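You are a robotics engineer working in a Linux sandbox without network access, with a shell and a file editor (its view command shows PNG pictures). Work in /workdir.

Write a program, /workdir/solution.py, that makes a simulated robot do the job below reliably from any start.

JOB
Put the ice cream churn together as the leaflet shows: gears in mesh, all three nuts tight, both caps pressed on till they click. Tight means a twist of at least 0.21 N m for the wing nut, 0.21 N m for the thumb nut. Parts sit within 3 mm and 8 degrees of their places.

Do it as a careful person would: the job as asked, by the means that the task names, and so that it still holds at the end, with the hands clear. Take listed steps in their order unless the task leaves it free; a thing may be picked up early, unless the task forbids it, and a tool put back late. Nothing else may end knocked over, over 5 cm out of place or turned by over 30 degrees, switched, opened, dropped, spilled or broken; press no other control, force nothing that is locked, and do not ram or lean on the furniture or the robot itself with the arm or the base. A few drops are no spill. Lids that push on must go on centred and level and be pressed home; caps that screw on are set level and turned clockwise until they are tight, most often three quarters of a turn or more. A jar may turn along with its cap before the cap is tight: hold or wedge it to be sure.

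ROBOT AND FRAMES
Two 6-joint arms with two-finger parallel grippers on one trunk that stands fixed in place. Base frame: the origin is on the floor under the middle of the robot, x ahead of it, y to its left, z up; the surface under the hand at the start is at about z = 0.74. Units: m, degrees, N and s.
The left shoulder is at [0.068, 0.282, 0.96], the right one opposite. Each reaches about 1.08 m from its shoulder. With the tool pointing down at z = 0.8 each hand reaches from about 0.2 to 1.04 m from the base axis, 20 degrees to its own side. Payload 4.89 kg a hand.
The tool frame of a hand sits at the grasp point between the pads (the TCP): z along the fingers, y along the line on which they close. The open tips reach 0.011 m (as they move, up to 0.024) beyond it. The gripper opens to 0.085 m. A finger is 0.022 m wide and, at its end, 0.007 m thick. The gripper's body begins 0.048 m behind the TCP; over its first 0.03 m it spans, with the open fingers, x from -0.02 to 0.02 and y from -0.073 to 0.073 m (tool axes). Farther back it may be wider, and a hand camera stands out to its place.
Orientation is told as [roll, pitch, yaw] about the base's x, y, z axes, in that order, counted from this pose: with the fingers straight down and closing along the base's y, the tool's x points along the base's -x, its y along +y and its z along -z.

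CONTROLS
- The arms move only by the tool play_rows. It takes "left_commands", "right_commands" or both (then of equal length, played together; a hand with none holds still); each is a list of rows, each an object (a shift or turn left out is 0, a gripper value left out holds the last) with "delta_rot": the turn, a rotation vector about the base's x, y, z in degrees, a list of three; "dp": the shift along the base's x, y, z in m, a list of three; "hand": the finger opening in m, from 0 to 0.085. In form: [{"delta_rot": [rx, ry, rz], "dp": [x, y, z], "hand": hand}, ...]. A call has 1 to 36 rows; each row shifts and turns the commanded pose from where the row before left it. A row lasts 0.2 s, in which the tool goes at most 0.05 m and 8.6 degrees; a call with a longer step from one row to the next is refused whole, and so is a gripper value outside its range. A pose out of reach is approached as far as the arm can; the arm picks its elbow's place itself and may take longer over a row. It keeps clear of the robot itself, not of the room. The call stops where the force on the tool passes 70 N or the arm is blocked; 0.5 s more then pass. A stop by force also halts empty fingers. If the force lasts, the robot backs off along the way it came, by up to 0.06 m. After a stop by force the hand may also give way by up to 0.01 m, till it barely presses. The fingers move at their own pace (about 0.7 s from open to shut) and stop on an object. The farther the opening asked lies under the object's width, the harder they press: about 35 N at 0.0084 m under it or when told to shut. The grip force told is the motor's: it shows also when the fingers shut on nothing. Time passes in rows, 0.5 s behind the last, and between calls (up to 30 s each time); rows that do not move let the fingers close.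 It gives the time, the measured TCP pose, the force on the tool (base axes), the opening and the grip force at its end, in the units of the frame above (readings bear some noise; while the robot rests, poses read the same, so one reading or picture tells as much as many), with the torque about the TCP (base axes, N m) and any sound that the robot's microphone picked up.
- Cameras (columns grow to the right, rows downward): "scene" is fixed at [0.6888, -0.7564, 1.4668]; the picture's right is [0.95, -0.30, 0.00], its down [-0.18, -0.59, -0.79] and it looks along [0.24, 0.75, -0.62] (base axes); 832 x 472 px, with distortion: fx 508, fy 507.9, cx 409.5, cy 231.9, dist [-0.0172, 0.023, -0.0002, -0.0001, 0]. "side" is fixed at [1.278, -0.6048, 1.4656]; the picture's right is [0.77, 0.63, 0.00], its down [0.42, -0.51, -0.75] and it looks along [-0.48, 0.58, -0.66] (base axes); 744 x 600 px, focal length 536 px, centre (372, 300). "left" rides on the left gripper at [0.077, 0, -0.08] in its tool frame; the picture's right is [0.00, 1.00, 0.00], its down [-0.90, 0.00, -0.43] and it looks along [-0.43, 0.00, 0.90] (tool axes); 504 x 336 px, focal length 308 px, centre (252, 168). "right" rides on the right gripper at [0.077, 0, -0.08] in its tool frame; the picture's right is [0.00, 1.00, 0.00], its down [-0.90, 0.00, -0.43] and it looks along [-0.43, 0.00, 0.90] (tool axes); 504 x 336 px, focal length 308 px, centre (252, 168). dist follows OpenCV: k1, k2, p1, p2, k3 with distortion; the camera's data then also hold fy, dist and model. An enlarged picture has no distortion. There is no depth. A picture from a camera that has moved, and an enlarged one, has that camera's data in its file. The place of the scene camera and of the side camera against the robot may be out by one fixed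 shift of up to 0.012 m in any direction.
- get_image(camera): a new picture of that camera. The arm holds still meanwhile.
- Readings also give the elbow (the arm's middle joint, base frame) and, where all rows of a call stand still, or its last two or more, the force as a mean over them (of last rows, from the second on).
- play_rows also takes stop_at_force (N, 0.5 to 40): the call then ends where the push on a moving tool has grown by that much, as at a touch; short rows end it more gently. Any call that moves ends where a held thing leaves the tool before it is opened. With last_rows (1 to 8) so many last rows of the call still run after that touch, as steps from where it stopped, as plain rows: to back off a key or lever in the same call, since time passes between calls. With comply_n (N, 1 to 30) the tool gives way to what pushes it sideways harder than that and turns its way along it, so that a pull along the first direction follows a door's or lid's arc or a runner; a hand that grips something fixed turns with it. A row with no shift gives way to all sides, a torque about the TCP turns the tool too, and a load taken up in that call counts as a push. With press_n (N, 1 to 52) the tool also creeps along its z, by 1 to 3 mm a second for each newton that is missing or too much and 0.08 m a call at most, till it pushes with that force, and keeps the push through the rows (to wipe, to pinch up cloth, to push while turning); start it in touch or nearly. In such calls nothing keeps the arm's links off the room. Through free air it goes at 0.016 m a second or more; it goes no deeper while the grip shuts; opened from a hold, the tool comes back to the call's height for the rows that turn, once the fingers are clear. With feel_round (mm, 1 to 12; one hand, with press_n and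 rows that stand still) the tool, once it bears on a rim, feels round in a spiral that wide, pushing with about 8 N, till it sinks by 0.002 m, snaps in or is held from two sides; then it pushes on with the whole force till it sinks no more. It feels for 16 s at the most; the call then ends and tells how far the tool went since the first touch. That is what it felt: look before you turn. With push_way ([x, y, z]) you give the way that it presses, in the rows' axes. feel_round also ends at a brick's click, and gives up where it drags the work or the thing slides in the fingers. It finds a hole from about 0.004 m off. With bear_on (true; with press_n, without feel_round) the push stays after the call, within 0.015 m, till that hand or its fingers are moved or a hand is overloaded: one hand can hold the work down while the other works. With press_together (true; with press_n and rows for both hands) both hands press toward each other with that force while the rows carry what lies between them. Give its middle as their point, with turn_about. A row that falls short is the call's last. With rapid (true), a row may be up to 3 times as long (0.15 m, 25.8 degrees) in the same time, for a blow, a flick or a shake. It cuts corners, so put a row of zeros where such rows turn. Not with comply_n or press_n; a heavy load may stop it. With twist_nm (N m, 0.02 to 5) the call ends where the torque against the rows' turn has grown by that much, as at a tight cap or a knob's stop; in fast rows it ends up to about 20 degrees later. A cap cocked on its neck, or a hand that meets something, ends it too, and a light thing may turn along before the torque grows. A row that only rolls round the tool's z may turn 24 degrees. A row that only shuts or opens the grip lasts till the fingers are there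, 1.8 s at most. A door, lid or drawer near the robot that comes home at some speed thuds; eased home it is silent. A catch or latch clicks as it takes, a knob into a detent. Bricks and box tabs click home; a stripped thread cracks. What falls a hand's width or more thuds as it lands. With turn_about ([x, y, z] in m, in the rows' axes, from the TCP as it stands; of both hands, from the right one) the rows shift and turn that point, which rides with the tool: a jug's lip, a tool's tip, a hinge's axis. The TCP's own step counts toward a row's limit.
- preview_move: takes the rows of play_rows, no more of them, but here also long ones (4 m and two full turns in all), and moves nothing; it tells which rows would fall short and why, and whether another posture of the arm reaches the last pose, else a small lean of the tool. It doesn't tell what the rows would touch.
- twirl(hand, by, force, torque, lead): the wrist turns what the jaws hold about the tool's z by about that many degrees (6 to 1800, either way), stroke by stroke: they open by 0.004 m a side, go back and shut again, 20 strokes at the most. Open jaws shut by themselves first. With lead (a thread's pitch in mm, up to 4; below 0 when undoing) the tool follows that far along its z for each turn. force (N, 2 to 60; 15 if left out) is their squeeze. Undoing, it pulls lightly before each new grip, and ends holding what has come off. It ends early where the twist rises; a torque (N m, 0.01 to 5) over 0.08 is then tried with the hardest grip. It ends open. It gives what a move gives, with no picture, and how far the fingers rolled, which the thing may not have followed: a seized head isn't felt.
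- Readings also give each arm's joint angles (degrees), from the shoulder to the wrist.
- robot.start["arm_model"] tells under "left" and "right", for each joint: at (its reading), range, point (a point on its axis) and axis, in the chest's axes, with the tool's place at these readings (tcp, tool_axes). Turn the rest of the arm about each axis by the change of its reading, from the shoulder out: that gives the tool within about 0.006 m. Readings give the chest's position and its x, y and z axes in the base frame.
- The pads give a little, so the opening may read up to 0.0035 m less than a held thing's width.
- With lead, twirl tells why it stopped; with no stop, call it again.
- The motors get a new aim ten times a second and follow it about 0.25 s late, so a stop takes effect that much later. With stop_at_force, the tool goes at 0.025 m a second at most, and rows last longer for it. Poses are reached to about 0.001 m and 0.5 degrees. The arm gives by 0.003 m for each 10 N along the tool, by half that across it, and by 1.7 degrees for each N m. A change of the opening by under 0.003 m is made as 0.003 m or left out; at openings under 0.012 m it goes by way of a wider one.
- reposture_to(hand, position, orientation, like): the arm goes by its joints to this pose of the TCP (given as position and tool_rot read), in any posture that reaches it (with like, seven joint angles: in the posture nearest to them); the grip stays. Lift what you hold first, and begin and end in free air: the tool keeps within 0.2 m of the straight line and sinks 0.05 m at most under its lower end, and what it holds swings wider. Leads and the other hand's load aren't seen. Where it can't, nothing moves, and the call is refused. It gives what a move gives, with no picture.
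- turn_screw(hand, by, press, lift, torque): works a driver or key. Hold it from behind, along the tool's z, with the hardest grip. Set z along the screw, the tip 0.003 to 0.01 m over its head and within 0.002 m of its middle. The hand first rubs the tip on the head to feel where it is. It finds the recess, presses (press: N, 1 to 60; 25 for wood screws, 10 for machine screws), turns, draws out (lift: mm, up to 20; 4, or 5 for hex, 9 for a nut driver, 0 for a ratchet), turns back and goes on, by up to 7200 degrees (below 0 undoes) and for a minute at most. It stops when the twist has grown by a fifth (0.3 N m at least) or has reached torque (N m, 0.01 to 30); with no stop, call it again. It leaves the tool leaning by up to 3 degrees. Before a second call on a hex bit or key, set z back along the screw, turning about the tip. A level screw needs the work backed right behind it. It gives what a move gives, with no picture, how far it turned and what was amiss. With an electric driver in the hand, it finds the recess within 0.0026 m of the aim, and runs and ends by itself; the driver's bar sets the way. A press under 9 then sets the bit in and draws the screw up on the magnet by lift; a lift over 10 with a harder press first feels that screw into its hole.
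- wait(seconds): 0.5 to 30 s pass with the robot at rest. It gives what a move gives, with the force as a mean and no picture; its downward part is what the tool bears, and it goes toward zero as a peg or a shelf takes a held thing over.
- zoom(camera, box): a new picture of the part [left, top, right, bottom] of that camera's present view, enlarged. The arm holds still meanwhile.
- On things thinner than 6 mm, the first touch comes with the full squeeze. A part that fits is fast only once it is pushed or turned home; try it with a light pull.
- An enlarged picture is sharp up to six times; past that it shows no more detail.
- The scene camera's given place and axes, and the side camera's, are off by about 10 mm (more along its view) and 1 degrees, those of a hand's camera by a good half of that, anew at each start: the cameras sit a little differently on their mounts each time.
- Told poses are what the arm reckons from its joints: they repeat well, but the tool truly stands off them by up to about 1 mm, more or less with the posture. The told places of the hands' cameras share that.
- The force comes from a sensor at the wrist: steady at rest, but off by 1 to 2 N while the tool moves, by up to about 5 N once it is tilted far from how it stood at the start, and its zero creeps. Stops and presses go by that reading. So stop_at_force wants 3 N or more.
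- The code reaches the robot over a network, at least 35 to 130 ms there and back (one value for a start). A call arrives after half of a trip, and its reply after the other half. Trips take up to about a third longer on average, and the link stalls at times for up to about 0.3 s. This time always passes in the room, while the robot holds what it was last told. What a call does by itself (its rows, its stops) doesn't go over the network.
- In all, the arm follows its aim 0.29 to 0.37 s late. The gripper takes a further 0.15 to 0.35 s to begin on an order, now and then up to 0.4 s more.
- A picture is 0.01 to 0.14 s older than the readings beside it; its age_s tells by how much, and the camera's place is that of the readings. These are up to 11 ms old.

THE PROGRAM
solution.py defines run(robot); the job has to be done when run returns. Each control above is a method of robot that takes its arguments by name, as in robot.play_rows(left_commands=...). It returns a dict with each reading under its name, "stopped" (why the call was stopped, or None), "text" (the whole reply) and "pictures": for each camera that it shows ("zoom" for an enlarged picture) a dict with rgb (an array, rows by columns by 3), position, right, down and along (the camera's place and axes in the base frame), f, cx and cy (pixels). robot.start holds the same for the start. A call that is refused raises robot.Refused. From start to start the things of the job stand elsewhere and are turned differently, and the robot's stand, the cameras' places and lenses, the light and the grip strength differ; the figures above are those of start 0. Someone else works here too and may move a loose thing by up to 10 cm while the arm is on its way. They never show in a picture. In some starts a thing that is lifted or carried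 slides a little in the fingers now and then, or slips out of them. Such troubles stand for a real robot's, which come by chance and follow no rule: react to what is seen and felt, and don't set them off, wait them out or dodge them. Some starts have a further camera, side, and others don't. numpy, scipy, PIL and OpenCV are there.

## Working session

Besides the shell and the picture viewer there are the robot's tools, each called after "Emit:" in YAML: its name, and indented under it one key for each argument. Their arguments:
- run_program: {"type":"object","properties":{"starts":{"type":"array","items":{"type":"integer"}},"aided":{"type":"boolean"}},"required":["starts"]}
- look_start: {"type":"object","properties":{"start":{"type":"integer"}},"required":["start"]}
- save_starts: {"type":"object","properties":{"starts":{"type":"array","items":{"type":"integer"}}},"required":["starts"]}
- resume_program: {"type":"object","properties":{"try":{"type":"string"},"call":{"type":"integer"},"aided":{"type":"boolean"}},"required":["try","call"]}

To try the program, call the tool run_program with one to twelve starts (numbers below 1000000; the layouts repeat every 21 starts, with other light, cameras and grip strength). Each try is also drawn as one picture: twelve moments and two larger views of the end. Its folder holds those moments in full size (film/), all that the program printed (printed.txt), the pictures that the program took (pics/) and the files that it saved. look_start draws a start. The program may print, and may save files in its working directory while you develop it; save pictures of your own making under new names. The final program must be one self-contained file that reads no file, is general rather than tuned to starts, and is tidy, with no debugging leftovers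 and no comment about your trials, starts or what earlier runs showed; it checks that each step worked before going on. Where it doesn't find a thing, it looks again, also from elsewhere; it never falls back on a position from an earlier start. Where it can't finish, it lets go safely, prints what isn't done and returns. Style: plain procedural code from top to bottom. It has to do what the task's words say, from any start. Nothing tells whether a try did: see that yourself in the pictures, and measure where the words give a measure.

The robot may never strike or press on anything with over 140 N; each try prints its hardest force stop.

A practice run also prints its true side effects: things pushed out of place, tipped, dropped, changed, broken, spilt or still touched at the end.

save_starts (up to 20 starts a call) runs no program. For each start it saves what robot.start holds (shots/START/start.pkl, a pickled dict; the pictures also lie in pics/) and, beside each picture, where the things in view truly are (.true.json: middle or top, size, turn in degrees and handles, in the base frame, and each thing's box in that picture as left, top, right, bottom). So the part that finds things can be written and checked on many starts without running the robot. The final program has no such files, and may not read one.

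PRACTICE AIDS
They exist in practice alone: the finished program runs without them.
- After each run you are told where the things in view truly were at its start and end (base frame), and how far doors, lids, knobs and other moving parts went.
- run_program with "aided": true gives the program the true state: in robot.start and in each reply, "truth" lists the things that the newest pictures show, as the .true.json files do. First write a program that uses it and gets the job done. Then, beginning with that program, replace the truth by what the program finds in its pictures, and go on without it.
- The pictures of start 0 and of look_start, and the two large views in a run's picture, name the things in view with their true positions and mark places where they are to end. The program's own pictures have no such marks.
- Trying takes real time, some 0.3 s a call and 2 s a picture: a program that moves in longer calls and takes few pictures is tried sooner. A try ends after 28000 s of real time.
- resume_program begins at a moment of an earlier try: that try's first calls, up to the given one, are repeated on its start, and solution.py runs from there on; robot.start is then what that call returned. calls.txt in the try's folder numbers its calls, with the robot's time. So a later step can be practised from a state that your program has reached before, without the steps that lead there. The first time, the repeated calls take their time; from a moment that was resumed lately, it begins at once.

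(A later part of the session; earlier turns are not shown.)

```bash
cd /workdir; cat src/80_steps.py; cat dbg.py; cat mk.sh
```

```text
# ---------------------------------------------------------------- making room, and drawing the tub within reach

SITE = (0.72, 0.01)


def site_pose():
    return upright(*SITE, pose_of("tub")[2, 3], -90)


def free_place(hand, name):
    """The nearest place on the bare bench with room all round and off the tub's way."""
    here, places, best = pose_of(name), scenery(name), (np.inf, None)
    for x in np.arange(0.66, 0.92, 0.025):
        for y in SIDE[hand] * np.arange(0.15, 0.56, 0.025):
            for yaw in (0, 90) if SIZES[kind_of(name)] > 0.08 else (yaw_of(here),):
                pose = upright(x, y, now["table"][hand], yaw)
                floor = body_of(name, pose) * (1, 1, 0) + pose[2, 3] * UP
                if (floor[:, 0].min() > BENCH[0][0] + 0.015 and np.abs(floor[:, 1]).max() < BENCH[1][1]
                        and segment_distance(floor, pose_of("tub")[:3, 3], site_pose()[:3, 3]).min() > 0.19):
                    bare, seen = colour_hits(now["views"], "pale", floor).sum(0)
                    cost = gap(pose[:3, 3], here[:3, 3]) + 20 * (0.05 - part_room(name, pose, places)) - bare / (seen + 1)
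                    best = min(best, (cost, pose), key=lambda entry: entry[0])
    if best[1] is None:
        raise Trouble("there is no free place for the " + name)
    return best[1]


def ways_up(hand, name):
    """Goals for a fallen part: as nearly upright as the hand can turn it, else lying with its top toward the arm."""
    pose, spot, lean = pose_of(name), free_place(hand, name)[:3, 3], lean_of(pose_of(name))
    alike = [pose, pose @ END_FOR_END] if kind_of(name) == "slat" else equivalents(name, pose, 45) if lean > 170 else [pose]
    aims = [aim for aim in ((0,) if name in IN_STAND else (0, 20, 72)) if 44 < lean - aim < 113]
    for aim in aims + [lean]:
        plans = []
        for lie in alike:
            now["parts"][name] = lie
            tipped = turned(lie, (aim - lean_of(lie)) * hinge_of(lie)) if aim != lean else lie
            inward = bearing(now["shoulder"][hand] - spot) - bearing(tipped[:3, 2])
            goals = [laid(name, turned(tipped, (0, 0, inward + yaw)), spot) for yaw in span(30 if aim == lean else 180, 30)]
            if aim == 0 and name in IN_STAND:
                goals = equivalents(name, pose_of("stand") @ frame(IN_STAND[name]))
            plans.append((plan_grasp(hand, name, goals, 0.02, scenery(name))[0], lie, goals))
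        cost, now["parts"][name], goals = min(plans, key=lambda entry: entry[0])
        if cost < np.inf:
            return goals
    raise lost(name, "there is no room to take the " + name)


def set_aside(name):
    """Take a part to a free place, or back to the stand."""
    hand, was_fallen = nearer_hand(name) if name != "frame" else "right", fallen(name)
    if name in IN_STAND:
        confirm(look_round(hand, "stand", (-100, 0, 100)), "stand", 0.006)
    if was_fallen:
        goals = ways_up(hand, name)
    else:
        goals = equivalents(name, pose_of("stand") @ frame(IN_STAND[name]) if name in IN_STAND else free_place(hand, name))
    goal = take(hand, name, goals, 0.02)
    if name in IN_STAND and not toppled(goal):
        lower(hand, goal, 0.018)
        now["stowed"].add(name)
    else:
        put_down(hand, goal)
    let_go(hand)
    if was_fallen and name not in now["stowed"]:
        spot = np.append(middle_of(name)[:2], now["table"][hand])
        if inspect(name, laid(name, pose_of(name), spot)) < 0.45:
            raise lost(name, "the " + name + " did not stay where it was set down")


def in_the_way(name):
    """Whether a part lies on the tub's way to the site, or could hardly be taken once the churn stands there."""
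    start, site = pose_of("tub"), site_pose()
    way = [nudged(start, share * np.append((site - start)[:3, 3], turn_between(start, site))) for share in np.linspace(0, 1, 12)]
    if min(part_room(name, pose_of(name), {"tub": pose}) for pose in way[1:]) < 0.012:
        return True
    places = dict(scenery(name), tub=site, frame=site @ frame((0, 0, 0.15)))
    return (name != "frame" and gap(pose_of(name)[:3, 3], SITE) < 0.22
            and plan_grasp(nearer_hand(name), name, [pose_of(name)], 0.02, places)[0] > 3)


def draw_tub():
    """Slide the tub by its wall to the site, where both hands can work straight above it."""
    hand = min(free_hands(), key=lambda hand: plan_grasp(hand, "tub", [site_pose()], 0.02, scenery(*with_load("tub")))[0])
    seize(hand, "tub", [site_pose()], 0.02)
    hold = inverse(now["tool"][hand]) @ pose_of("tub")
    stopped = go(hand, site_pose() @ inverse(hold), step=0.01, angle=2, stop_at_force=15)
    put_in_place("tub", now["tool"][hand] @ hold)
    set_jaws(hand, opening_for("tub"))
    move(hand, raised(hand, now["aim"][hand], now["aim"][hand][2, 3] + 0.05))
    if stopped:
        raise Trouble("the tub met something on its way")
    confirm(look_round(hand, "tub", (-70, 70)), "tub", 0.012)


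def make_room():
    """Bring the tub to the site, if it is not there, after clearing its way."""
    if gap(pose_of("tub")[:3, 3], SITE) > 0.04 and "large gear" not in now["fitted"]:
        for name in SEATS:
            if name in LOOSE and name in now["parts"] and name not in now["lost"] and not on_churn(name) and in_the_way(name):
                set_aside(name)
        draw_tub()


# ---------------------------------------------------------------- fitting the parts

# part: what it sits on, its place there, how far above that it rests until it is screwed or pressed home, how far it is
# lowered into place, and the features (x, y, z, radius) of what it sits on to aim by (all mm); in the leaflet's order
STUDS = ((110, 0, 167, 13), (-110, 0, 167, 13))
SEATS = {
    "can": ("tub", (0, 0, 12.5), 0, 130, ()),
    "dasher": ("can", (0, 0, 4), 0, 125, ()),
    "slat 1": ("dasher", (32, 0, 12.5), 0, 68, ()),
    "slat 2": ("dasher", (-32, 0, 12.5), 0, 68, ()),
    "lid": ("dasher", (0, 0, 108), 0, 64, ((0, 0, 160, 20),)),
    "frame": ("tub", (0, 0, 150), 0, 39, STUDS),
    "wing nut 1": ("tub", (-110, 0, 160), 6.5, 6, STUDS[1:]),
    "wing nut 2": ("tub", (110, 0, 160), 6.5, 6, STUDS[:1]),
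    "large gear": ("dasher", (0, 0, 143.5), 0, 29, ((0, 0, 158, 20),)),
    "small gear": ("frame", (50, 0, 10), 0, 32, ((50, 0, 30, 20),)),
    "shaft cap": ("dasher", (0, 0, 161.8), 1.5, 9, ((0, 0, 166, 13),)),
    "crank": ("small gear", (0, 0, 36.3), 0, 21, ((0, 0, 46, 22),)),
    "thumb nut": ("small gear", (0, 0, 46.3), 5.5, 6, ((0, 0, 52, 13),)),
    "grip": ("crank", (66, 0, 9), 0, 48, ((66, 0, 45, 18),)),
    "grip cap": ("crank", (66, 0, 46), 1.5, 9, ((66, 0, 52, 13),)),
}
CRANK_YAW = -78.0
THREAD_PITCH = 0.001
STROKE_END = 145
TIGHT = 0.21
CAP_HEIGHT = 0.0139
PRESS = 50


def seat_of(name):
    """Where a part is to end, by the known pose of what it sits on."""
    base, place = SEATS[name][:2]
    yaw, churn = yaw_of(pose_of(base)), yaw_of(pose_of("tub"))
    if name == "dasher":
        yaw = churn
    elif name == "small gear":
        yaw = churn + 11.25 - 1.5 * wrap(yaw_of(pose_of("large gear")) - churn, 15)
    elif name == "crank":
        yaw = churn + CRANK_YAW + wrap(yaw - churn - CRANK_YAW, 90)
    return upright(*apply(pose_of(base), np.array(place) * MM), yaw)


def bring(hand, name):
    """Look at a part's seat, fetch the part and set it there."""
    base, _, rests, depth, features = SEATS[name]
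    shows_yaw = len(features) != 1 or base not in ("tub", "dasher")
    confirm(look_round(hand, base, (-100, 0, 100), features), base, 0.004, height=0.001, turn=10.0 * shows_yaw)
    seat = seat_of(name)
    resting = shifted(seat, rests * MM * UP)
    goals = [turned(resting, (0, 0, yaw)) for yaw in ALL_ROUND] if "nut" in name else equivalents(name, resting)
    now["seat"] = seat[:3, 3]
    lower(hand, take(hand, name, goals, depth * MM), depth * MM)


def at_seat(name):
    return on_churn(name) and gap(pose_of(name)[:3, 3], seat_of(name)[:3, 3]) < 0.012


def in_place(hand, name, slack=0.0):
    """Look at a part on the churn. Returns whether it sits level on its seat, at most by slack too high."""
    now["parts"][name] = upright(*now["seat"], yaw_of(pose_of(name)))
    views = look_round(hand, name, (-100, 0, 100))
    pose, support = settle(views, name, 0.004, np.arange(5) * 0.003, 0.002, 2.0, 20.0)
    if support < SEEN:
        raise lost(name, "the " + name + " can't be seen in its place")
    now["parts"][name] = upright(*pose[:3, 3], yaw_of(pose))
    return gap(pose[:3, 3], now["seat"]) < 0.004 and pose[2, 3] < now["seat"][2] + 0.002 + slack and lean_of(pose) < 4


def regrip(hand, name):
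    """Grip a nut on its stud anew, with the wrist turned as far back as it goes."""
    tools = [pose_of(name) @ grasp for grasp in grasps(name, 0)]
    tool = min(tools, key=lambda tool: (stretch(hand, tool)[1] + 155) % 360)
    if np.linalg.norm((tool - now["aim"][hand])[:3, 3]) > 0.02:
        travel(hand, shifted(tool, 0.02 * UP), 0.042)
    level = min(tools, key=lambda tool: np.linalg.norm(turn_between(now["aim"][hand], tool)))
    if play(hand, between(hand, now["aim"][hand], level) + between(hand, level, tool, angle=21)):
        raise Trouble("the hand met something at the " + name)
    trim(hand, tool, 0.0005, 2)
    idle = now["torque"][hand][2]
    shut_on(hand, name)
    now["held"][hand] = (name, inverse(tool) @ pose_of(name))
    return idle


def stroke(hand, name, pace):
    """Turn the held nut clockwise as far as the wrist goes, following its thread. Returns whether the twist rose."""
    nut, cloud, tools = now["aim"][hand] @ now["held"][hand][1], cloud_of(scenery(name)), []
    loose, sweep, angle = max(0.0, nut[2, 3] - now["seat"][2]), STROKE_END - stretch(hand, now["aim"][hand])[1], 0
    while angle < sweep:
        angle += pace if loose - angle / 360 * THREAD_PITCH > 0.0012 else 7
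        tool = tool_for(hand, nudged(nut, [0, 0, -min(loose, angle / 360 * THREAD_PITCH), 0, 0, -min(angle, sweep)]))
        if not reachable(hand, tool) or hand_room(hand, tool, width_of(name), cloud) < 0:
            break
        tools.append(tool)
    return bool(tools and play(hand, tools, twist_nm=0.16))


def tighten(hand, idle):
    """Turn the held nut on in small steps, till the twist is well over tight or grows no more. Returns whether it is tight."""
    twists = []
    while len(twists) < 26 and reachable(hand, turned(now["aim"][hand], (0, 0, -1.5))):
        play(hand, [turned(now["aim"][hand], (0, 0, -1.5))] * 2)
        twists.append(now["torque"][hand][2] - idle)
        if len(twists) >= 4 and not 0.3 * TIGHT < np.mean(twists[-4:]) < 1.55 * TIGHT:
            break
        if len(twists) >= 16 and np.mean(twists[-8:]) > 1.25 * TIGHT:
            break
    print('  twists',np.round(twists,2),'idle',round(idle,3))
    return len(twists) >= 4 and (np.mean(twists[-4:]) > 1.5 * TIGHT or len(twists) >= 16 and np.mean(twists[-8:]) > 1.08 * TIGHT)


def screw_down(hand, name):
    """Turn a nut clockwise, with one new grip after another, until it is tight."""
    idle = [now["torque"][hand][2]]
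    for _ in range(22):
        pace = 8 if hand in now["held"] else 20
        if hand not in now["held"]:
            idle.append(regrip(hand, name))
        if stroke(hand, name, pace) and tighten(hand, np.mean(idle)):
            return let_go(hand)
        nut = now["aim"][hand] @ now["held"][hand][1]
        loosen(hand, 0.042)
        now["parts"][name] = upright(*now["seat"][:2], nut[2, 3], yaw_of(nut))
    raise Trouble("the " + name + " does not get tight")


def press_home(hand, name):
    """Press a cap with the shut finger tips, and once more if it does not click."""
    for _ in range(2):
        touch(hand, name, now["seat"] + CAP_HEIGHT * UP, 0.008)
        play(hand, [now["aim"][hand]] * 10, press_n=PRESS)
        clicked = "heard" in now["reply"]["text"]
        move(hand, shifted(now["tool"][hand], 0.03 * UP), step=0.005)
        if clicked:
            break


def steady_crank():
    """Pinch the crank's pin from the side with the left hand, so that the crank stays level and does not turn."""
    tool = pose_of("crank") @ tool_pose((0.066, 0, 0.028), 180, 65) @ frame((0, 0, -0.012))
    before = shifted(tool, -0.05 * tool[:3, 2])
    move("left", raised("left", shifted(before, (-0.05, 0.15, 0)), 1.05), before, opening=0.03)
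    now["parts"]["gripper"] = tool
    if go("left", tool, stop_at_force=6) or abs(set_jaws("left", 0.0) - 0.008) > 0.003:
        release_crank()
        raise Trouble("the hand missed the crank's pin")


def release_crank():
    del now["parts"]["gripper"]
    set_jaws("left", 0.03)
    before = shifted(now["aim"]["left"], -0.06 * now["aim"]["left"][:3, 2])
    move("left", before, raised("left", shifted(before, (-0.05, 0.15, 0)), 1.05))
    park("left")


def fit(name):
    """Bring a part to its seat, make it fast there and check it."""
    make_room()
    if name in now["lost"] or name not in now["parts"]:
        raise Trouble("the " + name + " can't be found")
    for _ in range(4):
        if fallen(name):
            set_aside(name)
    if fallen(name):
        raise lost(name, "the " + name + " does not stand up")
    hand = "right" if name in ("crank", "thumb nut") else nearer_hand(name)
    if at_seat(name) and not in_place(hand, name, SEATS[name][2] * MM):
        if name == "crank" and "gripper" in now["parts"]:
            release_crank()
        set_aside(name)
    if not at_seat(name):
        bring(hand, name)
        if name == "crank":
            swing = wrap(yaw_of(pose_of("tub")) + CRANK_YAW - yaw_of(pose_of(name)))
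            move(hand, turned(now["aim"][hand], (0, 0, swing), now["seat"]), angle=2)
            steady_crank()
    if "nut" in name:
        screw_down(hand, name)
    if hand in now["held"]:
        let_go(hand)
    if "cap" in name:
        press_home(hand, name)
    if not in_place(hand, name):
        raise Trouble("the " + name + " does not sit in its place")
    now["fitted"].append(name)
    if name == "thumb nut":
        release_crank()


def get_bearings():
    """Find the parts, and calibrate both hands' cameras."""
    survey()
    now["parts"].clear()
    for name in ("tub", "frame"):
        pose = locate(name)[1]
        if pose is None:
            raise Trouble("the " + name + " can't be found")
        put_in_place(name, pose)
    for hand in SIDE:
        calibrate(hand)
    take_stock()


# ---------------------------------------------------------------- the whole job

def put_back(hand):
    """Set the held part down where it was taken from; a nut on its stud stays there."""
    name = now["held"][hand][0]
    set_jaws(hand, 0.0)
    check_grip(hand)
    if not ("nut" in name and np.linalg.norm(pose_of(name)[:3, 3] - now["seat"]) < 0.008):
        origin = now["parts"][name]
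        travel(hand, tool_for(hand, shifted(origin, 0.025 * UP)))
        try:
            regard(hand)
            peck(hand, origin, 0.025, 0)
        except Trouble:
            check_grip(hand)
            go(hand, tool_for(hand, shifted(origin, -0.02 * UP)), stop_at_force=4)
    let_go(hand)


def empty_hands():
    for hand in list(now["held"]):
        try:
            put_back(hand)
        except Trouble as trouble:
            print("Trouble:", trouble)


def refit(name):
    """After trouble with a part: empty the hands, look at the bench anew, and fit the part."""
    empty_hands()
    survey()
    take_stock()
    fit(name)


def withdraw():
    empty_hands()
    if "gripper" in now["parts"]:
        release_crank()
    for hand in SIDE:
        park(hand)


def attempt(step, remedy, *names):
    """Do a step, and its remedy a few times over where it fails. Returns whether it got done."""
    for action in [step] + [remedy] * 7:
        try:
            action(*names)
            return True
        except (Trouble, now["robot"].Refused) as trouble:
            print("Trouble:", trouble)
    return False


def run(robot):
    wake(robot)
    if attempt(get_bearings, get_bearings):
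        for name in SEATS:
            if not attempt(fit, refit, name):
                break
    attempt(withdraw, withdraw)
    left = [name for name in SEATS if name not in now["fitted"]]
    print("Not done: " + ", ".join(left) if left else "The churn is put together.")


# ======== development helpers
import pickle, time, base64, zlib
np.set_printoptions(suppress=True,linewidth=200,precision=4)
VIEWS=[]; TRACE=False; LAST=['left']; STATE=None; T0=time.time()
import builtins
LOG=[]
def print(*a):
    if not LOG: LOG.append(open('log.txt','w'))
    builtins.print(*a,file=LOG[0],flush=True)
    if str(a[0]).startswith(('Trouble','Not done','The churn')): builtins.print(*[str(x)[:110] for x in a])
class Counted:
    def __init__(s,r,n=0): s.r=r; s.n=n; s.start=r.start; s.Refused=r.Refused; s.truth=r.start.get('truth')
    def __getattr__(s,k):
        f=getattr(s.r,k)
        def call(**a):
            s.n+=1; r=f(**a)
            if r.get('truth'): s.truth=r['truth']
            if k not in('zoom','get_image'):
                h=a.get('hand') or ('left' if 'left_commands' in a else 'right' if 'right_commands' in a else LAST[0]); LAST[0]=h
                news=[l for l in extra(r) if l!=r['stopped']]
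                if news: print(f'  #{s.n} NEWS',k,news)
                opts={x:y for x,y in a.items() if not x.endswith('commands')}
                if r.get('stopped') or TRACE or set(opts)-{'stop_at_force','twist_nm'}: print(f'  #{s.n}',k[:5],opts,line_of(r,h))
            return r
        return call
def line_of(r,h):
    return ' '.join(map(str,[h[0],r.get('t'),r[h+'_position'],r[h+'_tool_rot'],'F',r[h+'_contact_force'],'T',r[h+'_ft_torque'],'op',r[h+'_opening'],r[h+'_gripper_force'],(r['stopped'] or '').split('hand): ')[-1][:90 if 'changed by as much' not in (r['stopped'] or '') else 9]]))
def keep(tag,hand,v,**k):
    d={a:b for a,b in v.items() if a not in ('image','maps','screens','fingers')}
    d.update(screens=[],tag=tag,hand=hand,tools=dict(now['tool']),openings=dict(now['opening']),parts=scenery(),held=dict(now['held']),call=now['robot'].n,**k); VIEWS.append(d); return v
def dump(): pickle.dump(VIEWS,open('views.pkl','wb'))
def extra(r):
    return [l for l in r['text'].split('\n') if not l.startswith(('t:','left_','right_','chest','left joints','right joints'))]
def brief(h,tag=''): print(tag,line_of(now['reply'],h))
def show(P,ref=None):
    if ref is not None: P=inverse(ref)@P
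    l=np.cross(UP,P[:3,2]); return f'{(P[:3,3]*1e3).round(1)} yaw {yaw_of(P):.1f} lean {np.degrees(l[:2]).round(1)}'
def checkpoint(tag):
    print('CHECK',tag,'call',now['robot'].n,'t',now['reply'].get('t'),f'real {time.time()-T0:.0f}')
    st={k:v for k,v in now.items() if k not in('robot','reply')}; st['views']=[]
    pickle.dump((now['robot'].n,st),open(f'state_{tag.replace(" ","_")}.pkl','wb'))
def tr(*names):
    r=now['robot'].get_image(camera='scene')
    for t in r.get('truth',[]):
        if t['name'] in names: print('   truth',t['name'],t['centre'],t['foot_top_z'],t['tilt'],t['yaw'])
_wake=wake
def wake(robot):
    if STATE:
        L=[pickle.loads(zlib.decompress(base64.b64decode(s))) for s in STATE]
        n,st=min(L,key=lambda e:sum(np.linalg.norm(e[1]['tool'][h][:3,3]-robot.start[h+'_position']) for h in SIDE)); st.setdefault('stowed',set()); st.setdefault('lost',set()); now.clear(); now.update(st); now['robot']=Counted(robot,n); now['reply']=robot.start
    else: _wake(Counted(robot))
def near_hand(v): return min(SIDE,key=lambda h:gap(now['tool'][h][:3,3],v['camera'][:3,3]))
_settle=settle
def settle(views,name,half,*a,**k):
    p,s=_settle(views,name,half,*a,**k); print(f'  #{now["robot"].n} settle{len(views)} {name} {s:.2f}',show(p),'moved',((p-pose_of(name))[:3,3]*1e3).round(1),round(wrap(yaw_of(p)-yaw_of(pose_of(name))),1))
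    for v in views: keep('settle '+name,near_hand(v),v,name=name,pose=p)
    return p,s
_slide=slide
def slide(hand,view,*a):
    v,s=_slide(hand,view,*a); name=now['held'][hand][0]
    print(f'  #{now["robot"].n} slide {name} {s:.2f}',(v[:3]*1e3).round(2),v[3:].round(2),'op',now['opening'][hand]); keep('slide '+name,hand,view,name=name,pose=now['tool'][hand]@slid(hand,v))
    if not a[0].any(): truth(name,'take')
    return v,s
TN={'churn tub':'tub','cream can':'can','scraper slat':'slat','can lid':'lid','gear frame':'frame','crank arm':'crank','crank grip':'grip'}
def truth(name,tag):
    T=[t for t in now['robot'].truth or [] if TN.get(t['name'],t['name'])==kind_of(name)]
    if not T or name not in now['parts']: return
    P=pose_of(name); t=min(T,key=lambda t:gap(t['centre'],P[:3,3])); b=body_of(name,np.eye(4)); mid=apply(P,(b.min(0)+b.max(0))/2)
    print(f'   TRUTH {tag} {name} off',((np.array(t['centre'])-mid)*1e3).round(1),'tilt',t.get('tilt'),'yaw',t.get('yaw'),'est',show(P))
_regard=regard
def regard(hand):
    name,hold=now['held'][hand]
    try: _regard(hand)
    finally:
        if hand in now['held']:
            if now['held'][hand][1] is not hold: print('  SLID',name,show(now['held'][hand][1],hold))
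            truth(name,'regard')
_take=take
def take(hand,name,*a):
    g=_take(hand,name,*a); print(f'  #{now["robot"].n} took',name,hand,'tilt',round(180-lean_of(now['tool'][hand])),'roll',round(stretch(hand,now['tool'][hand])[1]),'op',now['opening'][hand],'N',now['reply'][hand+'_gripper_force']); return g
_peck=peck
def peck(hand,goal,*a):
    n=now['robot'].n; r=_peck(hand,goal,*a); print('  pecked',now['held'][hand][0],show(pose_of(now['held'][hand][0]),goal),'calls',now['robot'].n-n); return r
_spot=locate
def locate(name,*a):
    s,p=_spot(name,*a); print('  spot',name,len(a),round(s,2),None if p is None else [*(p[:2,3]*1e3).round().astype(int).tolist(),round(yaw_of(p))]); return s,p
_best_lie=best_lie
def best_lie(views,name,guess):
    t=time.time(); s,p=_best_lie(views,name,guess); print(f'  #{now["robot"].n} lie {name} {s:.2f}',(middle_of(name,p)*1e3).round(),'lean',round(lean_of(p)),'from',(middle_of(name,guess)*1e3).round(),round(lean_of(guess)),f'{time.time()-t:.0f}s')
    for v in views: keep('lie '+name,near_hand(v),v,name=name,pose=p,guess=guess)
    return s,p
_guesses=guesses
def guesses(name):
    t=time.time(); G=_guesses(name); print('  guesses',name,[(*(middle_of(name,p)*1e3).round().astype(int).tolist(),round(lean_of(p))) for p in G[:5]],f'{time.time()-t:.0f}s'); return G
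_calibrate=calibrate
def calibrate(h):
    _calibrate(h); print('  calib',h,show(now['correction'][h]),'table',round(now['table'][h]*1e3,2),'seen',round(now['parts']['frame'][2,3]*1e3,2))
_survey=survey
def survey(*a):
    _survey(*a)
    for v in now['views']: keep('survey',v['hand'],v)
    for t in (now['robot'].get_image(camera='scene').get('truth') or []) if now['lost'] and now['robot'].truth else []:
        print('   truth',t['name'],t['centre'],t['tilt'],t['yaw'])
_get_bearings=get_bearings
def get_bearings():
    if not STATE: _get_bearings(); checkpoint('found')
_fit=fit
def fit(name):
    if name in now['fitted']: return
    _fit(name); print('  fitted',name,show(pose_of(name),pose_of('tub'))); truth(name,'fitted'); checkpoint(name)
    if name==STOP_AFTER: raise SystemExit
_run=run; STOP_AFTER=None
def run(robot):
    try: _run(robot)
    except SystemExit: pass
    finally: dump()
#!/bin/bash
# usage: mk.sh exp.py [state.pkl ...] -> dev solution
cd /workdir; cat src/*.py dbg.py "$1" > solution.py; shift
if [ -n "$1" ]; then python3 - "$@" <<'P'
import sys,base64,zlib,pickle
L=[]
for f in sys.argv[1:]:
    b=open(f,'rb').read(); L.append(base64.b64encode(zlib.compress(b))); print(f,'resume at call',pickle.loads(b)[0])
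open('solution.py','a').write('\nSTATE=%r\n'%L)
P
fi
python3 -m py_compile solution.py
```

```bash
cd /workdir; ls runs | tail -30; tail -25 runs/036_start5/log.txt | cut -c1-260; grep -n -B8 -A4 "can't be felt" runs/036_start3/log.txt | cut -c1-260; cat t10.py; cat dev.py; free -m
```

```text
027_start0
028_start0
029_start1
029_start2
029_start3
030_start10
030_start11
030_start4
030_start5
030_start6
030_start7
030_start8
030_start9
031_start12
031_start13
031_start15
031_start16
032_start16
033_start16
034_start13
035_start15
036_start1
036_start12
036_start14
036_start17
036_start18
036_start19
036_start2
036_start3
036_start5
  #380 settle1 frame 0.77 [ 666.7 -295.8  740.1] yaw 123.9 lean [0. 0.] moved [0.  0.1 0. ] 0.0
  #387 slide frame 0.88 [-0.56  0.   -0.45] [-0.05 -0.96  0.  ] op 0.04
   TRUTH take frame off [ 1.1 -1.3 -0.2] tilt 0 yaw 124.0 est [ 665.9 -294.7  740.1] yaw 124.0 lean [0. 0.]
  #388 took frame right tilt 0 roll 56 op 0.04 N 42.1
  #390 slide frame 0.94 [-0.93 -0.05 -0.75] [-0.04 -1.45 -0.03] op 0.04
   TRUTH regard frame off [-0.4  1.8 -0.5] tilt 1 yaw -91.0 est [720.3   9.4 932.4] yaw -90.6 lean [0.4 0.3]
  #394 play_ {'stop_at_force': 4} r 1065.5 [0.722, 0.0113, 0.9144] [0.2, -0.1, 89.5] F [0.3, 0.2, -1.7] T [-0.02, 0.0, -0.03] op 0.04 41.3 the force
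  pecked frame [0.6 0.9 0.1] yaw 0.2 lean [-0.  -0.2] calls 4
  #402 settle3 frame 0.86 [721.3  10.6 889.7] yaw -90.2 lean [0.6 0.1] moved [0.  0.4 0.1] -0.0
  fitted frame [ -0.4   0.  150.1] yaw 0.1 lean [0. 0.]
   TRUTH fitted frame off [0.7 1.4 0.2] tilt 0 yaw -90.0 est [721.3  10.6 889.7] yaw -90.2 lean [0. 0.]
CHECK frame call 402 t 1078.6 real 6357
  #409 settle3 tub 0.57 [720.9  10.7 739.8] yaw -90.3 lean [0. 0.] moved [-0.4  0.5  0.2] 0.0
  #413 settle2 wing nut 1 0.79 [734.9 276.7 740.5] yaw 85.3 lean [0. 0.] moved [ 0.  -1.   0.3] -0.6
  #415 settle1 wing nut 1 0.84 [734.3 276.4 740.5] yaw 85.3 lean [0. 0.] moved [-0.6 -0.3  0. ] 0.0
  #422 slide wing nut 1 0.82 [-0.14  0.03  0.21] [-0.   -0.38 -0.01] op 0.016
   TRUTH take wing nut 1 off [0.1 0.8 0.2] tilt 0 yaw -95.0 est [733.9 276.2 740.5] yaw 85.6 lean [ 0. -0.]
  #423 took wing nut 1 left tilt 0 roll -86 op 0.016 N 41.8
  #425 slide wing nut 1 0.75 [ 0.14  0.27 -0.2 ] [ 0.02 -0.3   0.12] op 0.016
   TRUTH regard wing nut 1 off [ 0.  -0.5 -1.1] tilt 0 yaw 165.0 est [721.  120.5 916.8] yaw -15.1 lean [-0.  -0.1]
  #428 play_ {'stop_at_force': 4} l 1122.2 [0.7221, 0.1204, 0.9372] [0.1, -0.1, -15.1] F [-1.9, -1.3, 0.7] T [0.2, -0.19, 0.0] op 0.016 42.4 the force
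  #430 play_ {'stop_at_force': 4} l 1124.7 [0.7216, 0.1205, 0.9327] [0.1, -0.1, -15.1] F [-0.2, -1.7, 1.9] T [0.23, -0.09, 0.02] op 0.016 42.4 the force
  pecked wing nut 1 [-0.1  0.1 -0.1] yaw 0.1 lean [ 0.1 -0.1] calls 5
  #488 play_ {'twist_nm': 0.16} l 1247.2 [0.7212, 0.121, 0.9271] [-0.3, 0.0, -15.1] F [-0.6, -0.8, 0.6] T [0.27, -0.13, -0.13] op 0.016 41.5 the torque grew by the amount asked; the commanded pose is now the measured one
  twists [0.04 0.03 0.05 0.1 ] idle -0.002
1-  spot tub 0 0.57 [874, 31, 91]
2-  spot frame 0 0.61 [698, -1, -78]
3:Trouble: the frame can't be felt where it should be
4-  spot tub 0 0.43 [872, 31, 91]
5-  spot frame 0 0.62 [694, -83, -79]
6-  #73 play_ {'stop_at_force': 4} l 123.9 [0.6764, 0.0022, 0.7731] [0.2, 0.1, 0.2] F [0.0, -0.6, 0.7] T [0.06, -0.05, -0.02] op 0.0 14.9 the force
7-  calib left [ 1.7 -6.  -1.6] yaw 0.1 lean [-0.4  0. ] table 739.45 seen 738.05
# replay take_stock of a run's first survey
from dev import *
def restore(run,tag='found'):
    n,st=pickle.load(open(f'{run}/state_{tag}.pkl','rb')); now.update(st)
if __name__=='__main__':
    run=sorted(glob.glob(f'runs/{sys.argv[1]}*'))[-1]; D=load(run+'/views.pkl'); restore(run)
    now['views']=[d for d in D if d['tag']=='survey'][:8]; name=sys.argv[2]
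    del now['parts'][name]
    others = [(shape_of(other), place) for other, place in scenery(name).items()]
    for view in now["views"]: view.update(screens=others, camera=view["told"] @ now["correction"][view["hand"]])
    C=candidates(now['views'],*KINDS[kind_of(name)],upright(*np.mean(BENCH,1),.74),np.ptp(BENCH,axis=1)/2,others,8)
    for s,p in C: print(round(s,2),(p[:2,3]*1e3).round(),round(yaw_of(p)))
    sheet([draw(v,[(shape_of(name),p) for s,p in C]) for v in now['views']],3)
import glob,pickle,sys,time
for _f in sorted(glob.glob('src/*.py')):
    try: exec(open(_f).read())
    except FileNotFoundError: pass
np.set_printoptions(suppress=True,linewidth=160,precision=3)
def toolpose(d):
    T=np.eye(4); T[:3,:3]=Rotation.from_euler('xyz',d['rot'],degrees=True).as_matrix()@np.diag([-1.,1,-1]); T[:3,3]=d['pos']; return T
def draw(view,items,sc=1,camera=None):
    im=cv2.resize(view['rgb'][:,:,::-1].copy(),None,fx=sc,fy=sc,interpolation=cv2.INTER_CUBIC)
    for shape,pose in items:
        _,px,n,sh=visible_edges(view,shape,pose,camera)
        for p in px[sh]:
            cv2.circle(im,tuple((((p+.5)*sc-.5)*16).astype(int)),14,(255,0,255),-1,cv2.LINE_AA,4)
    return im
def sheet(ims,cols,name='v/a.png'):
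    h=max(i.shape[0] for i in ims); w=max(i.shape[1] for i in ims); rows=(len(ims)+cols-1)//cols
    M=np.zeros((rows*h,cols*w,3),np.uint8)
    for k,i in enumerate(ims):
        r,c=divmod(k,cols); M[r*h:r*h+i.shape[0],c*w:c*w+i.shape[1]]=i
    cv2.imwrite(name,M)

now['shoulder']={'left':np.array([.06,.42,.96]),'right':np.array([.06,-.42,.96])}
def thaw(d):
    v=dict(d); v['image']=cv2.GaussianBlur(np.log(v['rgb'].astype(np.float32)+40),(0,0),0.8)
    v['size']=v['rgb'].shape[1::-1]
    if 'fingers' not in v: v['fingers']=finger_mask(v,v['tool'],v['opening'])
    return v
def load(f): return [thaw(d) for d in pickle.load(open(f,'rb'))]
def measure(fn,dims,V,pose,loose=1.0,fixed=(),spreads=(7,5,4,3,2,1.5,1.2,1.2),pl=(.002,.002,.0003,1e-6,1e-6,2)):
    names=[k for k in dims if k not in fixed]; n=len(names)
    L=np.array([loose]*n+list(pl)+[.0002]*(2*len(V)))
    def lay(y):
        d=dict(dims); d.update({k:dims[k]+y[i] for i,k in enumerate(names)})
        sh=fn(**d); P=nudged(pose,y[n:n+6])
        return d,sh,[shifted(P,[y[n+6+2*i],y[n+7+2*i],0]) for i in range(len(V))],P
    y=np.zeros(len(L))
    for sp in spreads:
        d,sh,Ps,_=lay(y); A=[]
        for v,P in zip(V,Ps):
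            pts,px,nr,shown=visible_edges(v,sh,P); o,st=nearest_edges(v,px,nr,sp); A.append((shown,nr,px+o[:,None]*nr,st))
        def mis(y):
            d,sh,Ps,_=lay(y); out=[]
            for v,P,(shown,nr,px,st) in zip(V,Ps,A):
                pts,_=outline(sh,apply(inverse(P),v['camera'][:3,3])); out.append(((project(v,apply(P,pts))-px)*nr).sum(1)[shown])
            return np.concatenate(out)
        st=np.concatenate([a[3][a[0]] for a in A]); e=mis(y); J=np.column_stack([(mis(y+s*1e-3)-e)*1e3 for s in np.diag(L)])
        tr=st**2/(st**2+.03**2); s=np.zeros(len(L))
        for _ in range(5):
            w=tr/(1+((e+J@s)/(.5*sp))**2)/4
            s=-np.linalg.solve((J.T*w)@J+np.eye(len(L)),(J.T*w)@e+y/L)
        y=y+s*L
    d,sh,Ps,P=lay(y)
    print({k:round(float(v),2) for k,v in d.items()},'pose',(P[:3,3]*1e3).round(1),round(yaw_of(P),1),'sup',round(float(np.mean(tr*(abs(e+J@s)<1.2))),2))
    return d,sh,Ps,P
TN={'churn tub':'tub','cream can':'can','scraper slat':'slat','can lid':'lid','gear frame':'frame','crank arm':'crank','crank grip':'grip'}
def true_parts(things):
    out=[]
    for t in things:
        k=TN.get(t['name'],t['name']); c=np.array(t['centre']); P=upright(c[0],c[1],t['foot_top_z'][0],t['yaw'])
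        if k=='crank': P=P@frame((-.0305,0,0))
        out.append((k,P))
        if k=='dasher' and c[2]<0.842 and c[1]>0.2: out.append(('stand',P@frame((0,-.029,-.015))))
    return out
               total        used        free      shared  buff/cache   available
Mem:            3984         327        3703          13         154        3657
Swap:              0           0           0
```

```bash
cd /workdir; grep -h "twists" runs/03*/log.txt | cut -c1-220; sed -n 1,30p runs/036_start3/log.txt | cut -c1-200; ls runs/036_start3 runs/036_start3/pics | head -40
```

```text
  twists [0.11 0.13 0.1  0.14 0.14 0.14 0.15 0.18 0.17 0.22 0.24 0.18 0.22 0.28 0.31 0.29 0.34 0.34] idle 0.002
  twists [0.1  0.09 0.09 0.1  0.11 0.11 0.14 0.19 0.21 0.22 0.17 0.23 0.25 0.29 0.24 0.28 0.29 0.38] idle 0.011
  twists [0.15 0.16 0.19 0.14 0.19 0.23 0.22 0.24 0.28 0.3  0.31 0.29 0.3  0.37 0.34 0.39] idle 0.012
  twists [0.07 0.12 0.14 0.12 0.11 0.16 0.18 0.19 0.19 0.23 0.23 0.2  0.24 0.26 0.26 0.28 0.32 0.24 0.37] idle 0.007
  twists [0.11 0.16 0.14 0.24 0.26 0.23 0.22 0.23 0.14 0.18 0.18 0.2  0.26 0.25 0.26 0.3  0.35 0.27 0.32] idle 0.003
  twists [0.09 0.17 0.21 0.18 0.19 0.26 0.26 0.29 0.27 0.31 0.3  0.33 0.37 0.38] idle 0.013
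  twists [0.12 0.15 0.11 0.11 0.28 0.25 0.28 0.28 0.32 0.34 0.38] idle 0.013
  twists [0.14 0.2  0.2  0.14 0.2  0.18 0.24 0.21 0.27 0.27 0.25 0.31 0.31 0.31 0.36 0.32] idle -0.011
  twists [0.12 0.17 0.1  0.15 0.14 0.23 0.28 0.31 0.24 0.28 0.28 0.35 0.37 0.34] idle -0.011
  twists [0.09 0.14 0.25 0.29 0.28 0.28 0.31 0.37 0.36] idle 0.018
  twists [0.1  0.16 0.2  0.18 0.22 0.2  0.24 0.29 0.34 0.24 0.31 0.35 0.38 0.44] idle 0.019
  twists [0.   0.23 0.25 0.25 0.23 0.31 0.31 0.3  0.32 0.31 0.32 0.25 0.25 0.27 0.25 0.23] idle 0.02
  twists [0.08 0.11 0.18 0.19 0.25 0.25 0.24 0.31 0.28 0.32 0.34 0.39] idle 0.023
  twists [0.1  0.15 0.21 0.23 0.2  0.25 0.29 0.3  0.28 0.32 0.32 0.32 0.34 0.4 ] idle 0.031
  twists [0.07 0.18 0.24 0.29 0.32 0.29 0.28 0.3  0.3  0.29 0.27 0.22 0.24 0.22 0.19 0.17 0.18 0.13 0.12 0.15 0.18 0.24 0.26 0.3  0.25 0.27] idle -0.022
  twists [0.04 0.19 0.19 0.18 0.18 0.17 0.21 0.23 0.27 0.3  0.3  0.31 0.3  0.3  0.23 0.25] idle -0.023
  twists [0.04 0.03 0.05 0.1 ] idle -0.002
  spot tub 0 0.57 [874, 31, 91]
  spot frame 0 0.61 [698, -1, -78]
Trouble: the frame can't be felt where it should be
  spot tub 0 0.43 [872, 31, 91]
  spot frame 0 0.62 [694, -83, -79]
  #73 play_ {'stop_at_force': 4} l 123.9 [0.6764, 0.0022, 0.7731] [0.2, 0.1, 0.2] F [0.0, -0.6, 0.7] T [0.06, -0.05, -0.02] op 0.0 14.9 the force
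  calib left [ 1.7 -6.  -1.6] yaw 0.1 lean [-0.4  0. ] table 739.45 seen 738.05
  #94 play_ {'stop_at_force': 4} r 160.6 [0.7102, -0.1657, 0.7739] [0.1, 0.1, -0.1] F [-0.1, 0.1, 0.8] T [-0.01, 0.01, 0.02] op 0.0 15.1 the force
  calib right [1.1 0.6 1.1] yaw -0.2 lean [0.2 0.1] table 740.25 seen 739.88
  spot tub 2 0.6 [871, 33, 91]
  spot frame 2 0.75 [694, -82, -79]
  spot stand 0 0.73 [973, 367, -95]
  spot lid 0 0.73 [818, 255, 0]
  spot can 0 0.32 [1038, 151, 0]
  spot crank 0 0.76 [853, -205, -74]
  spot small gear 0 0.42 [960, -257, 19]
  spot large gear 0 0.57 [951, -162, 11]
  spot shaft cap 0 0.55 [671, -156, 0]
  spot grip cap 0 0.47 [765, -259, 0]
  spot grip 0 0.56 [849, -386, 0]
  spot thumb nut 0 0.42 [771, -162, 0]
  spot wing nut 1 0 0.72 [743, 391, 96]
  spot wing nut 2 0 0.46 [723, 324, 52]
  guesses can [(1069, -397, 788, 90), (1085, -294, 788, 90), (1093, -245, 788, 90), (1038, 151, 799, 0), (1072, -309, 788, 90)] 212s
  #100 lie can 0.42 [1068. -432.  781.] lean 99 from [1069. -397.  788.] 90 11s
  #106 lie can 0.51 [1093. -305.  778.] lean 91 from [1085. -294.  788.] 90 3s
  #112 lie can 0.68 [1099. -246.  782.] lean 90 from [1093. -245.  788.] 90 7s
  guesses small gear [(960, -267, 762, 104), (937, -252, 768, 0)] 32s
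  #118 lie small gear 0.79 [ 959. -257.  768.] lean 0 from [ 960. -267.  762.] 104 15s
  guesses grip cap [(764, -259, 749, 90), (948, -242, 747, 0), (961, -267, 749, 90), (1048, -536, 747, 180), (980, -265, 747, 0)] 16s
runs/036_start3:
log.txt
pics
printed.txt
solution.py

runs/036_start3/pics:
000_left.json
000_left.png
000_right.json
000_right.png
000_scene.json
000_scene.png
000_side.json
000_side.png
003_left.json
003_left.png
006_left.json
006_left.png
008_left.json
008_left.png
010_left.json
010_left.png
013_right.json
013_right.png
015_right.json
015_right.png
018_right.json
018_right.png
020_right.json
020_right.png
023_zoom.json
023_zoom.png
025_zoom.json
025_zoom.png
028_zoom.json
028_zoom.png
030_zoom.json
030_zoom.png
034_zoom.json
```

```bash
cd /workdir; for f in runs/03*/log.txt; do if grep -q "took thumb" $f; then echo $f; grep -E "took thumb|twists|fitted thumb" $f | tail -4 | cut -c1-230; fi; done; grep -h " took " runs/03*/log.txt | awk '{print $NF}' | sort -n | uniq -c | awk '{printf "%s ", $2}'; cat runs/030_start7/printed.txt | tail -30 | cut -c1-250
```

```text
runs/030_start10/log.txt
  twists [0.11 0.13 0.1  0.14 0.14 0.14 0.15 0.18 0.17 0.22 0.24 0.18 0.22 0.28 0.31 0.29 0.34 0.34] idle 0.002
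  twists [0.1  0.09 0.09 0.1  0.11 0.11 0.14 0.19 0.21 0.22 0.17 0.23 0.25 0.29 0.24 0.28 0.29 0.38] idle 0.011
  #765 took thumb nut right tilt 0 roll -6 op 0.0269 N 33.7
runs/030_start11/log.txt
  #710 took thumb nut right tilt 0 roll 39 op 0.0265 N 28.5
  twists [0.11 0.16 0.14 0.24 0.26 0.23 0.22 0.23 0.14 0.18 0.18 0.2  0.26 0.25 0.26 0.3  0.35 0.27 0.32] idle 0.003
  fitted thumb nut [ 51.2  -0.2 208.9] yaw -32.1 lean [0. 0.]
   TRUTH fitted thumb nut off [ 0.1 -0.1 -1.9] tilt 0 yaw 152.0 est [718.9 -41.9 947.5] yaw -122.4 lean [0. 0.]
runs/030_start4/log.txt
  #747 took thumb nut right tilt 0 roll 8 op 0.0268 N 38.2
  twists [0.14 0.2  0.2  0.14 0.2  0.18 0.24 0.21 0.27 0.27 0.25 0.31 0.31 0.31 0.36 0.32] idle -0.011
  fitted thumb nut [ 51.6  -1.  206. ] yaw 82.5 lean [0. 0.]
   TRUTH fitted thumb nut off [ 0.7 -0.5  0.1] tilt 0 yaw -80.0 est [719.3 -41.5 945.5] yaw -7.7 lean [0. 0.]
runs/030_start7/log.txt
  #685 took thumb nut right tilt 0 roll 7 op 0.0269 N 22.9
  twists [0.   0.23 0.25 0.25 0.23 0.31 0.31 0.3  0.32 0.31 0.32 0.25 0.25 0.27 0.25 0.23] idle 0.02
  fitted thumb nut [ 50.1  -0.  207.1] yaw 71.9 lean [0. 0.]
   TRUTH fitted thumb nut off [ 0.2 -0.1 -0.7] tilt 0 yaw -91.0 est [720.8 -41.9 946.3] yaw -18.6 lean [0. 0.]
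runs/030_start9/log.txt
  twists [0.07 0.18 0.24 0.29 0.32 0.29 0.28 0.3  0.3  0.29 0.27 0.22 0.24 0.22 0.19 0.17 0.18 0.13 0.12 0.15 0.18 0.24 0.26 0.3  0.25 0.27] idle -0.022
  twists [0.04 0.19 0.19 0.18 0.18 0.17 0.21 0.23 0.27 0.3  0.3  0.31 0.3  0.3  0.23 0.25] idle -0.023
  fitted thumb nut [ 50.7  -0.8 207.1] yaw 27.8 lean [0. 0.]
   TRUTH fitted thumb nut off [ 0.4 -0.1 -1.5] tilt 0 yaw -79.0 est [721.6 -41.9 947.1] yaw -61.9 lean [0. 0.]
runs/031_start13/log.txt
  #104 took thumb nut right tilt 48 roll 8 op 0.0267 N 20.2
runs/031_start15/log.txt
  #108 took thumb nut right tilt 56 roll -52 op 0.0271 N 23.5
runs/031_start16/log.txt
  #106 took thumb nut right tilt 48 roll 9 op 0.0268 N 36.7
runs/033_start16/log.txt
  #524 took thumb nut right tilt 48 roll 74 op 0.0289 N 36.9
  #547 took thumb nut right tilt 56 roll 3 op 0.0268 N 36.5
runs/035_start15/log.txt
  #439 took thumb nut right tilt 0 roll -19 op 0.0287 N 23.5
  #462 took thumb nut right tilt 48 roll 3 op 0.0287 N 23.7
runs/036_start5/log.txt
  #103 took thumb nut right tilt 0 roll 4 op 0.0269 N 41.7
  twists [0.04 0.03 0.05 0.1 ] idle -0.002
19.3 19.5 19.7 19.9 20.2 20.3 20.5 20.6 20.7 20.8 21.0 21.1 21.2 21.5 21.8 22.6 22.7 22.8 22.9 23.0 23.2 23.3 23.4 23.5 23.6 23.7 23.8 23.9 24.0 24.1 24.2 25.0 25.9 26.4 26.6 26.9 27.6 28.0 28.2 28.3 28.4 28.5 28.6 28.7 28.8 28.9 29.0 29.1 29.2 29.3 29.4 29.5 29.7 29.8 29.9 30.1 30.3 31.0 32.5 32.6 33.4 33.5 33.6 33.7 33.9 34.2 34.9 35.2 35.3 35.4 36.0 36.3 36.4 36.5 36.6 36.7 36.8 36.9 37.0 37.1 37.2 37.3 37.4 37.5 37.7 37.8 37.9 38.0 38.1 38.2 38.3 38.6 38.8 40.0 40.3 40.9 41.4 41.6 41.7 41.8 41.9 42.1 42.5 43.4 44.5 44.8 The churn is put together.
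```

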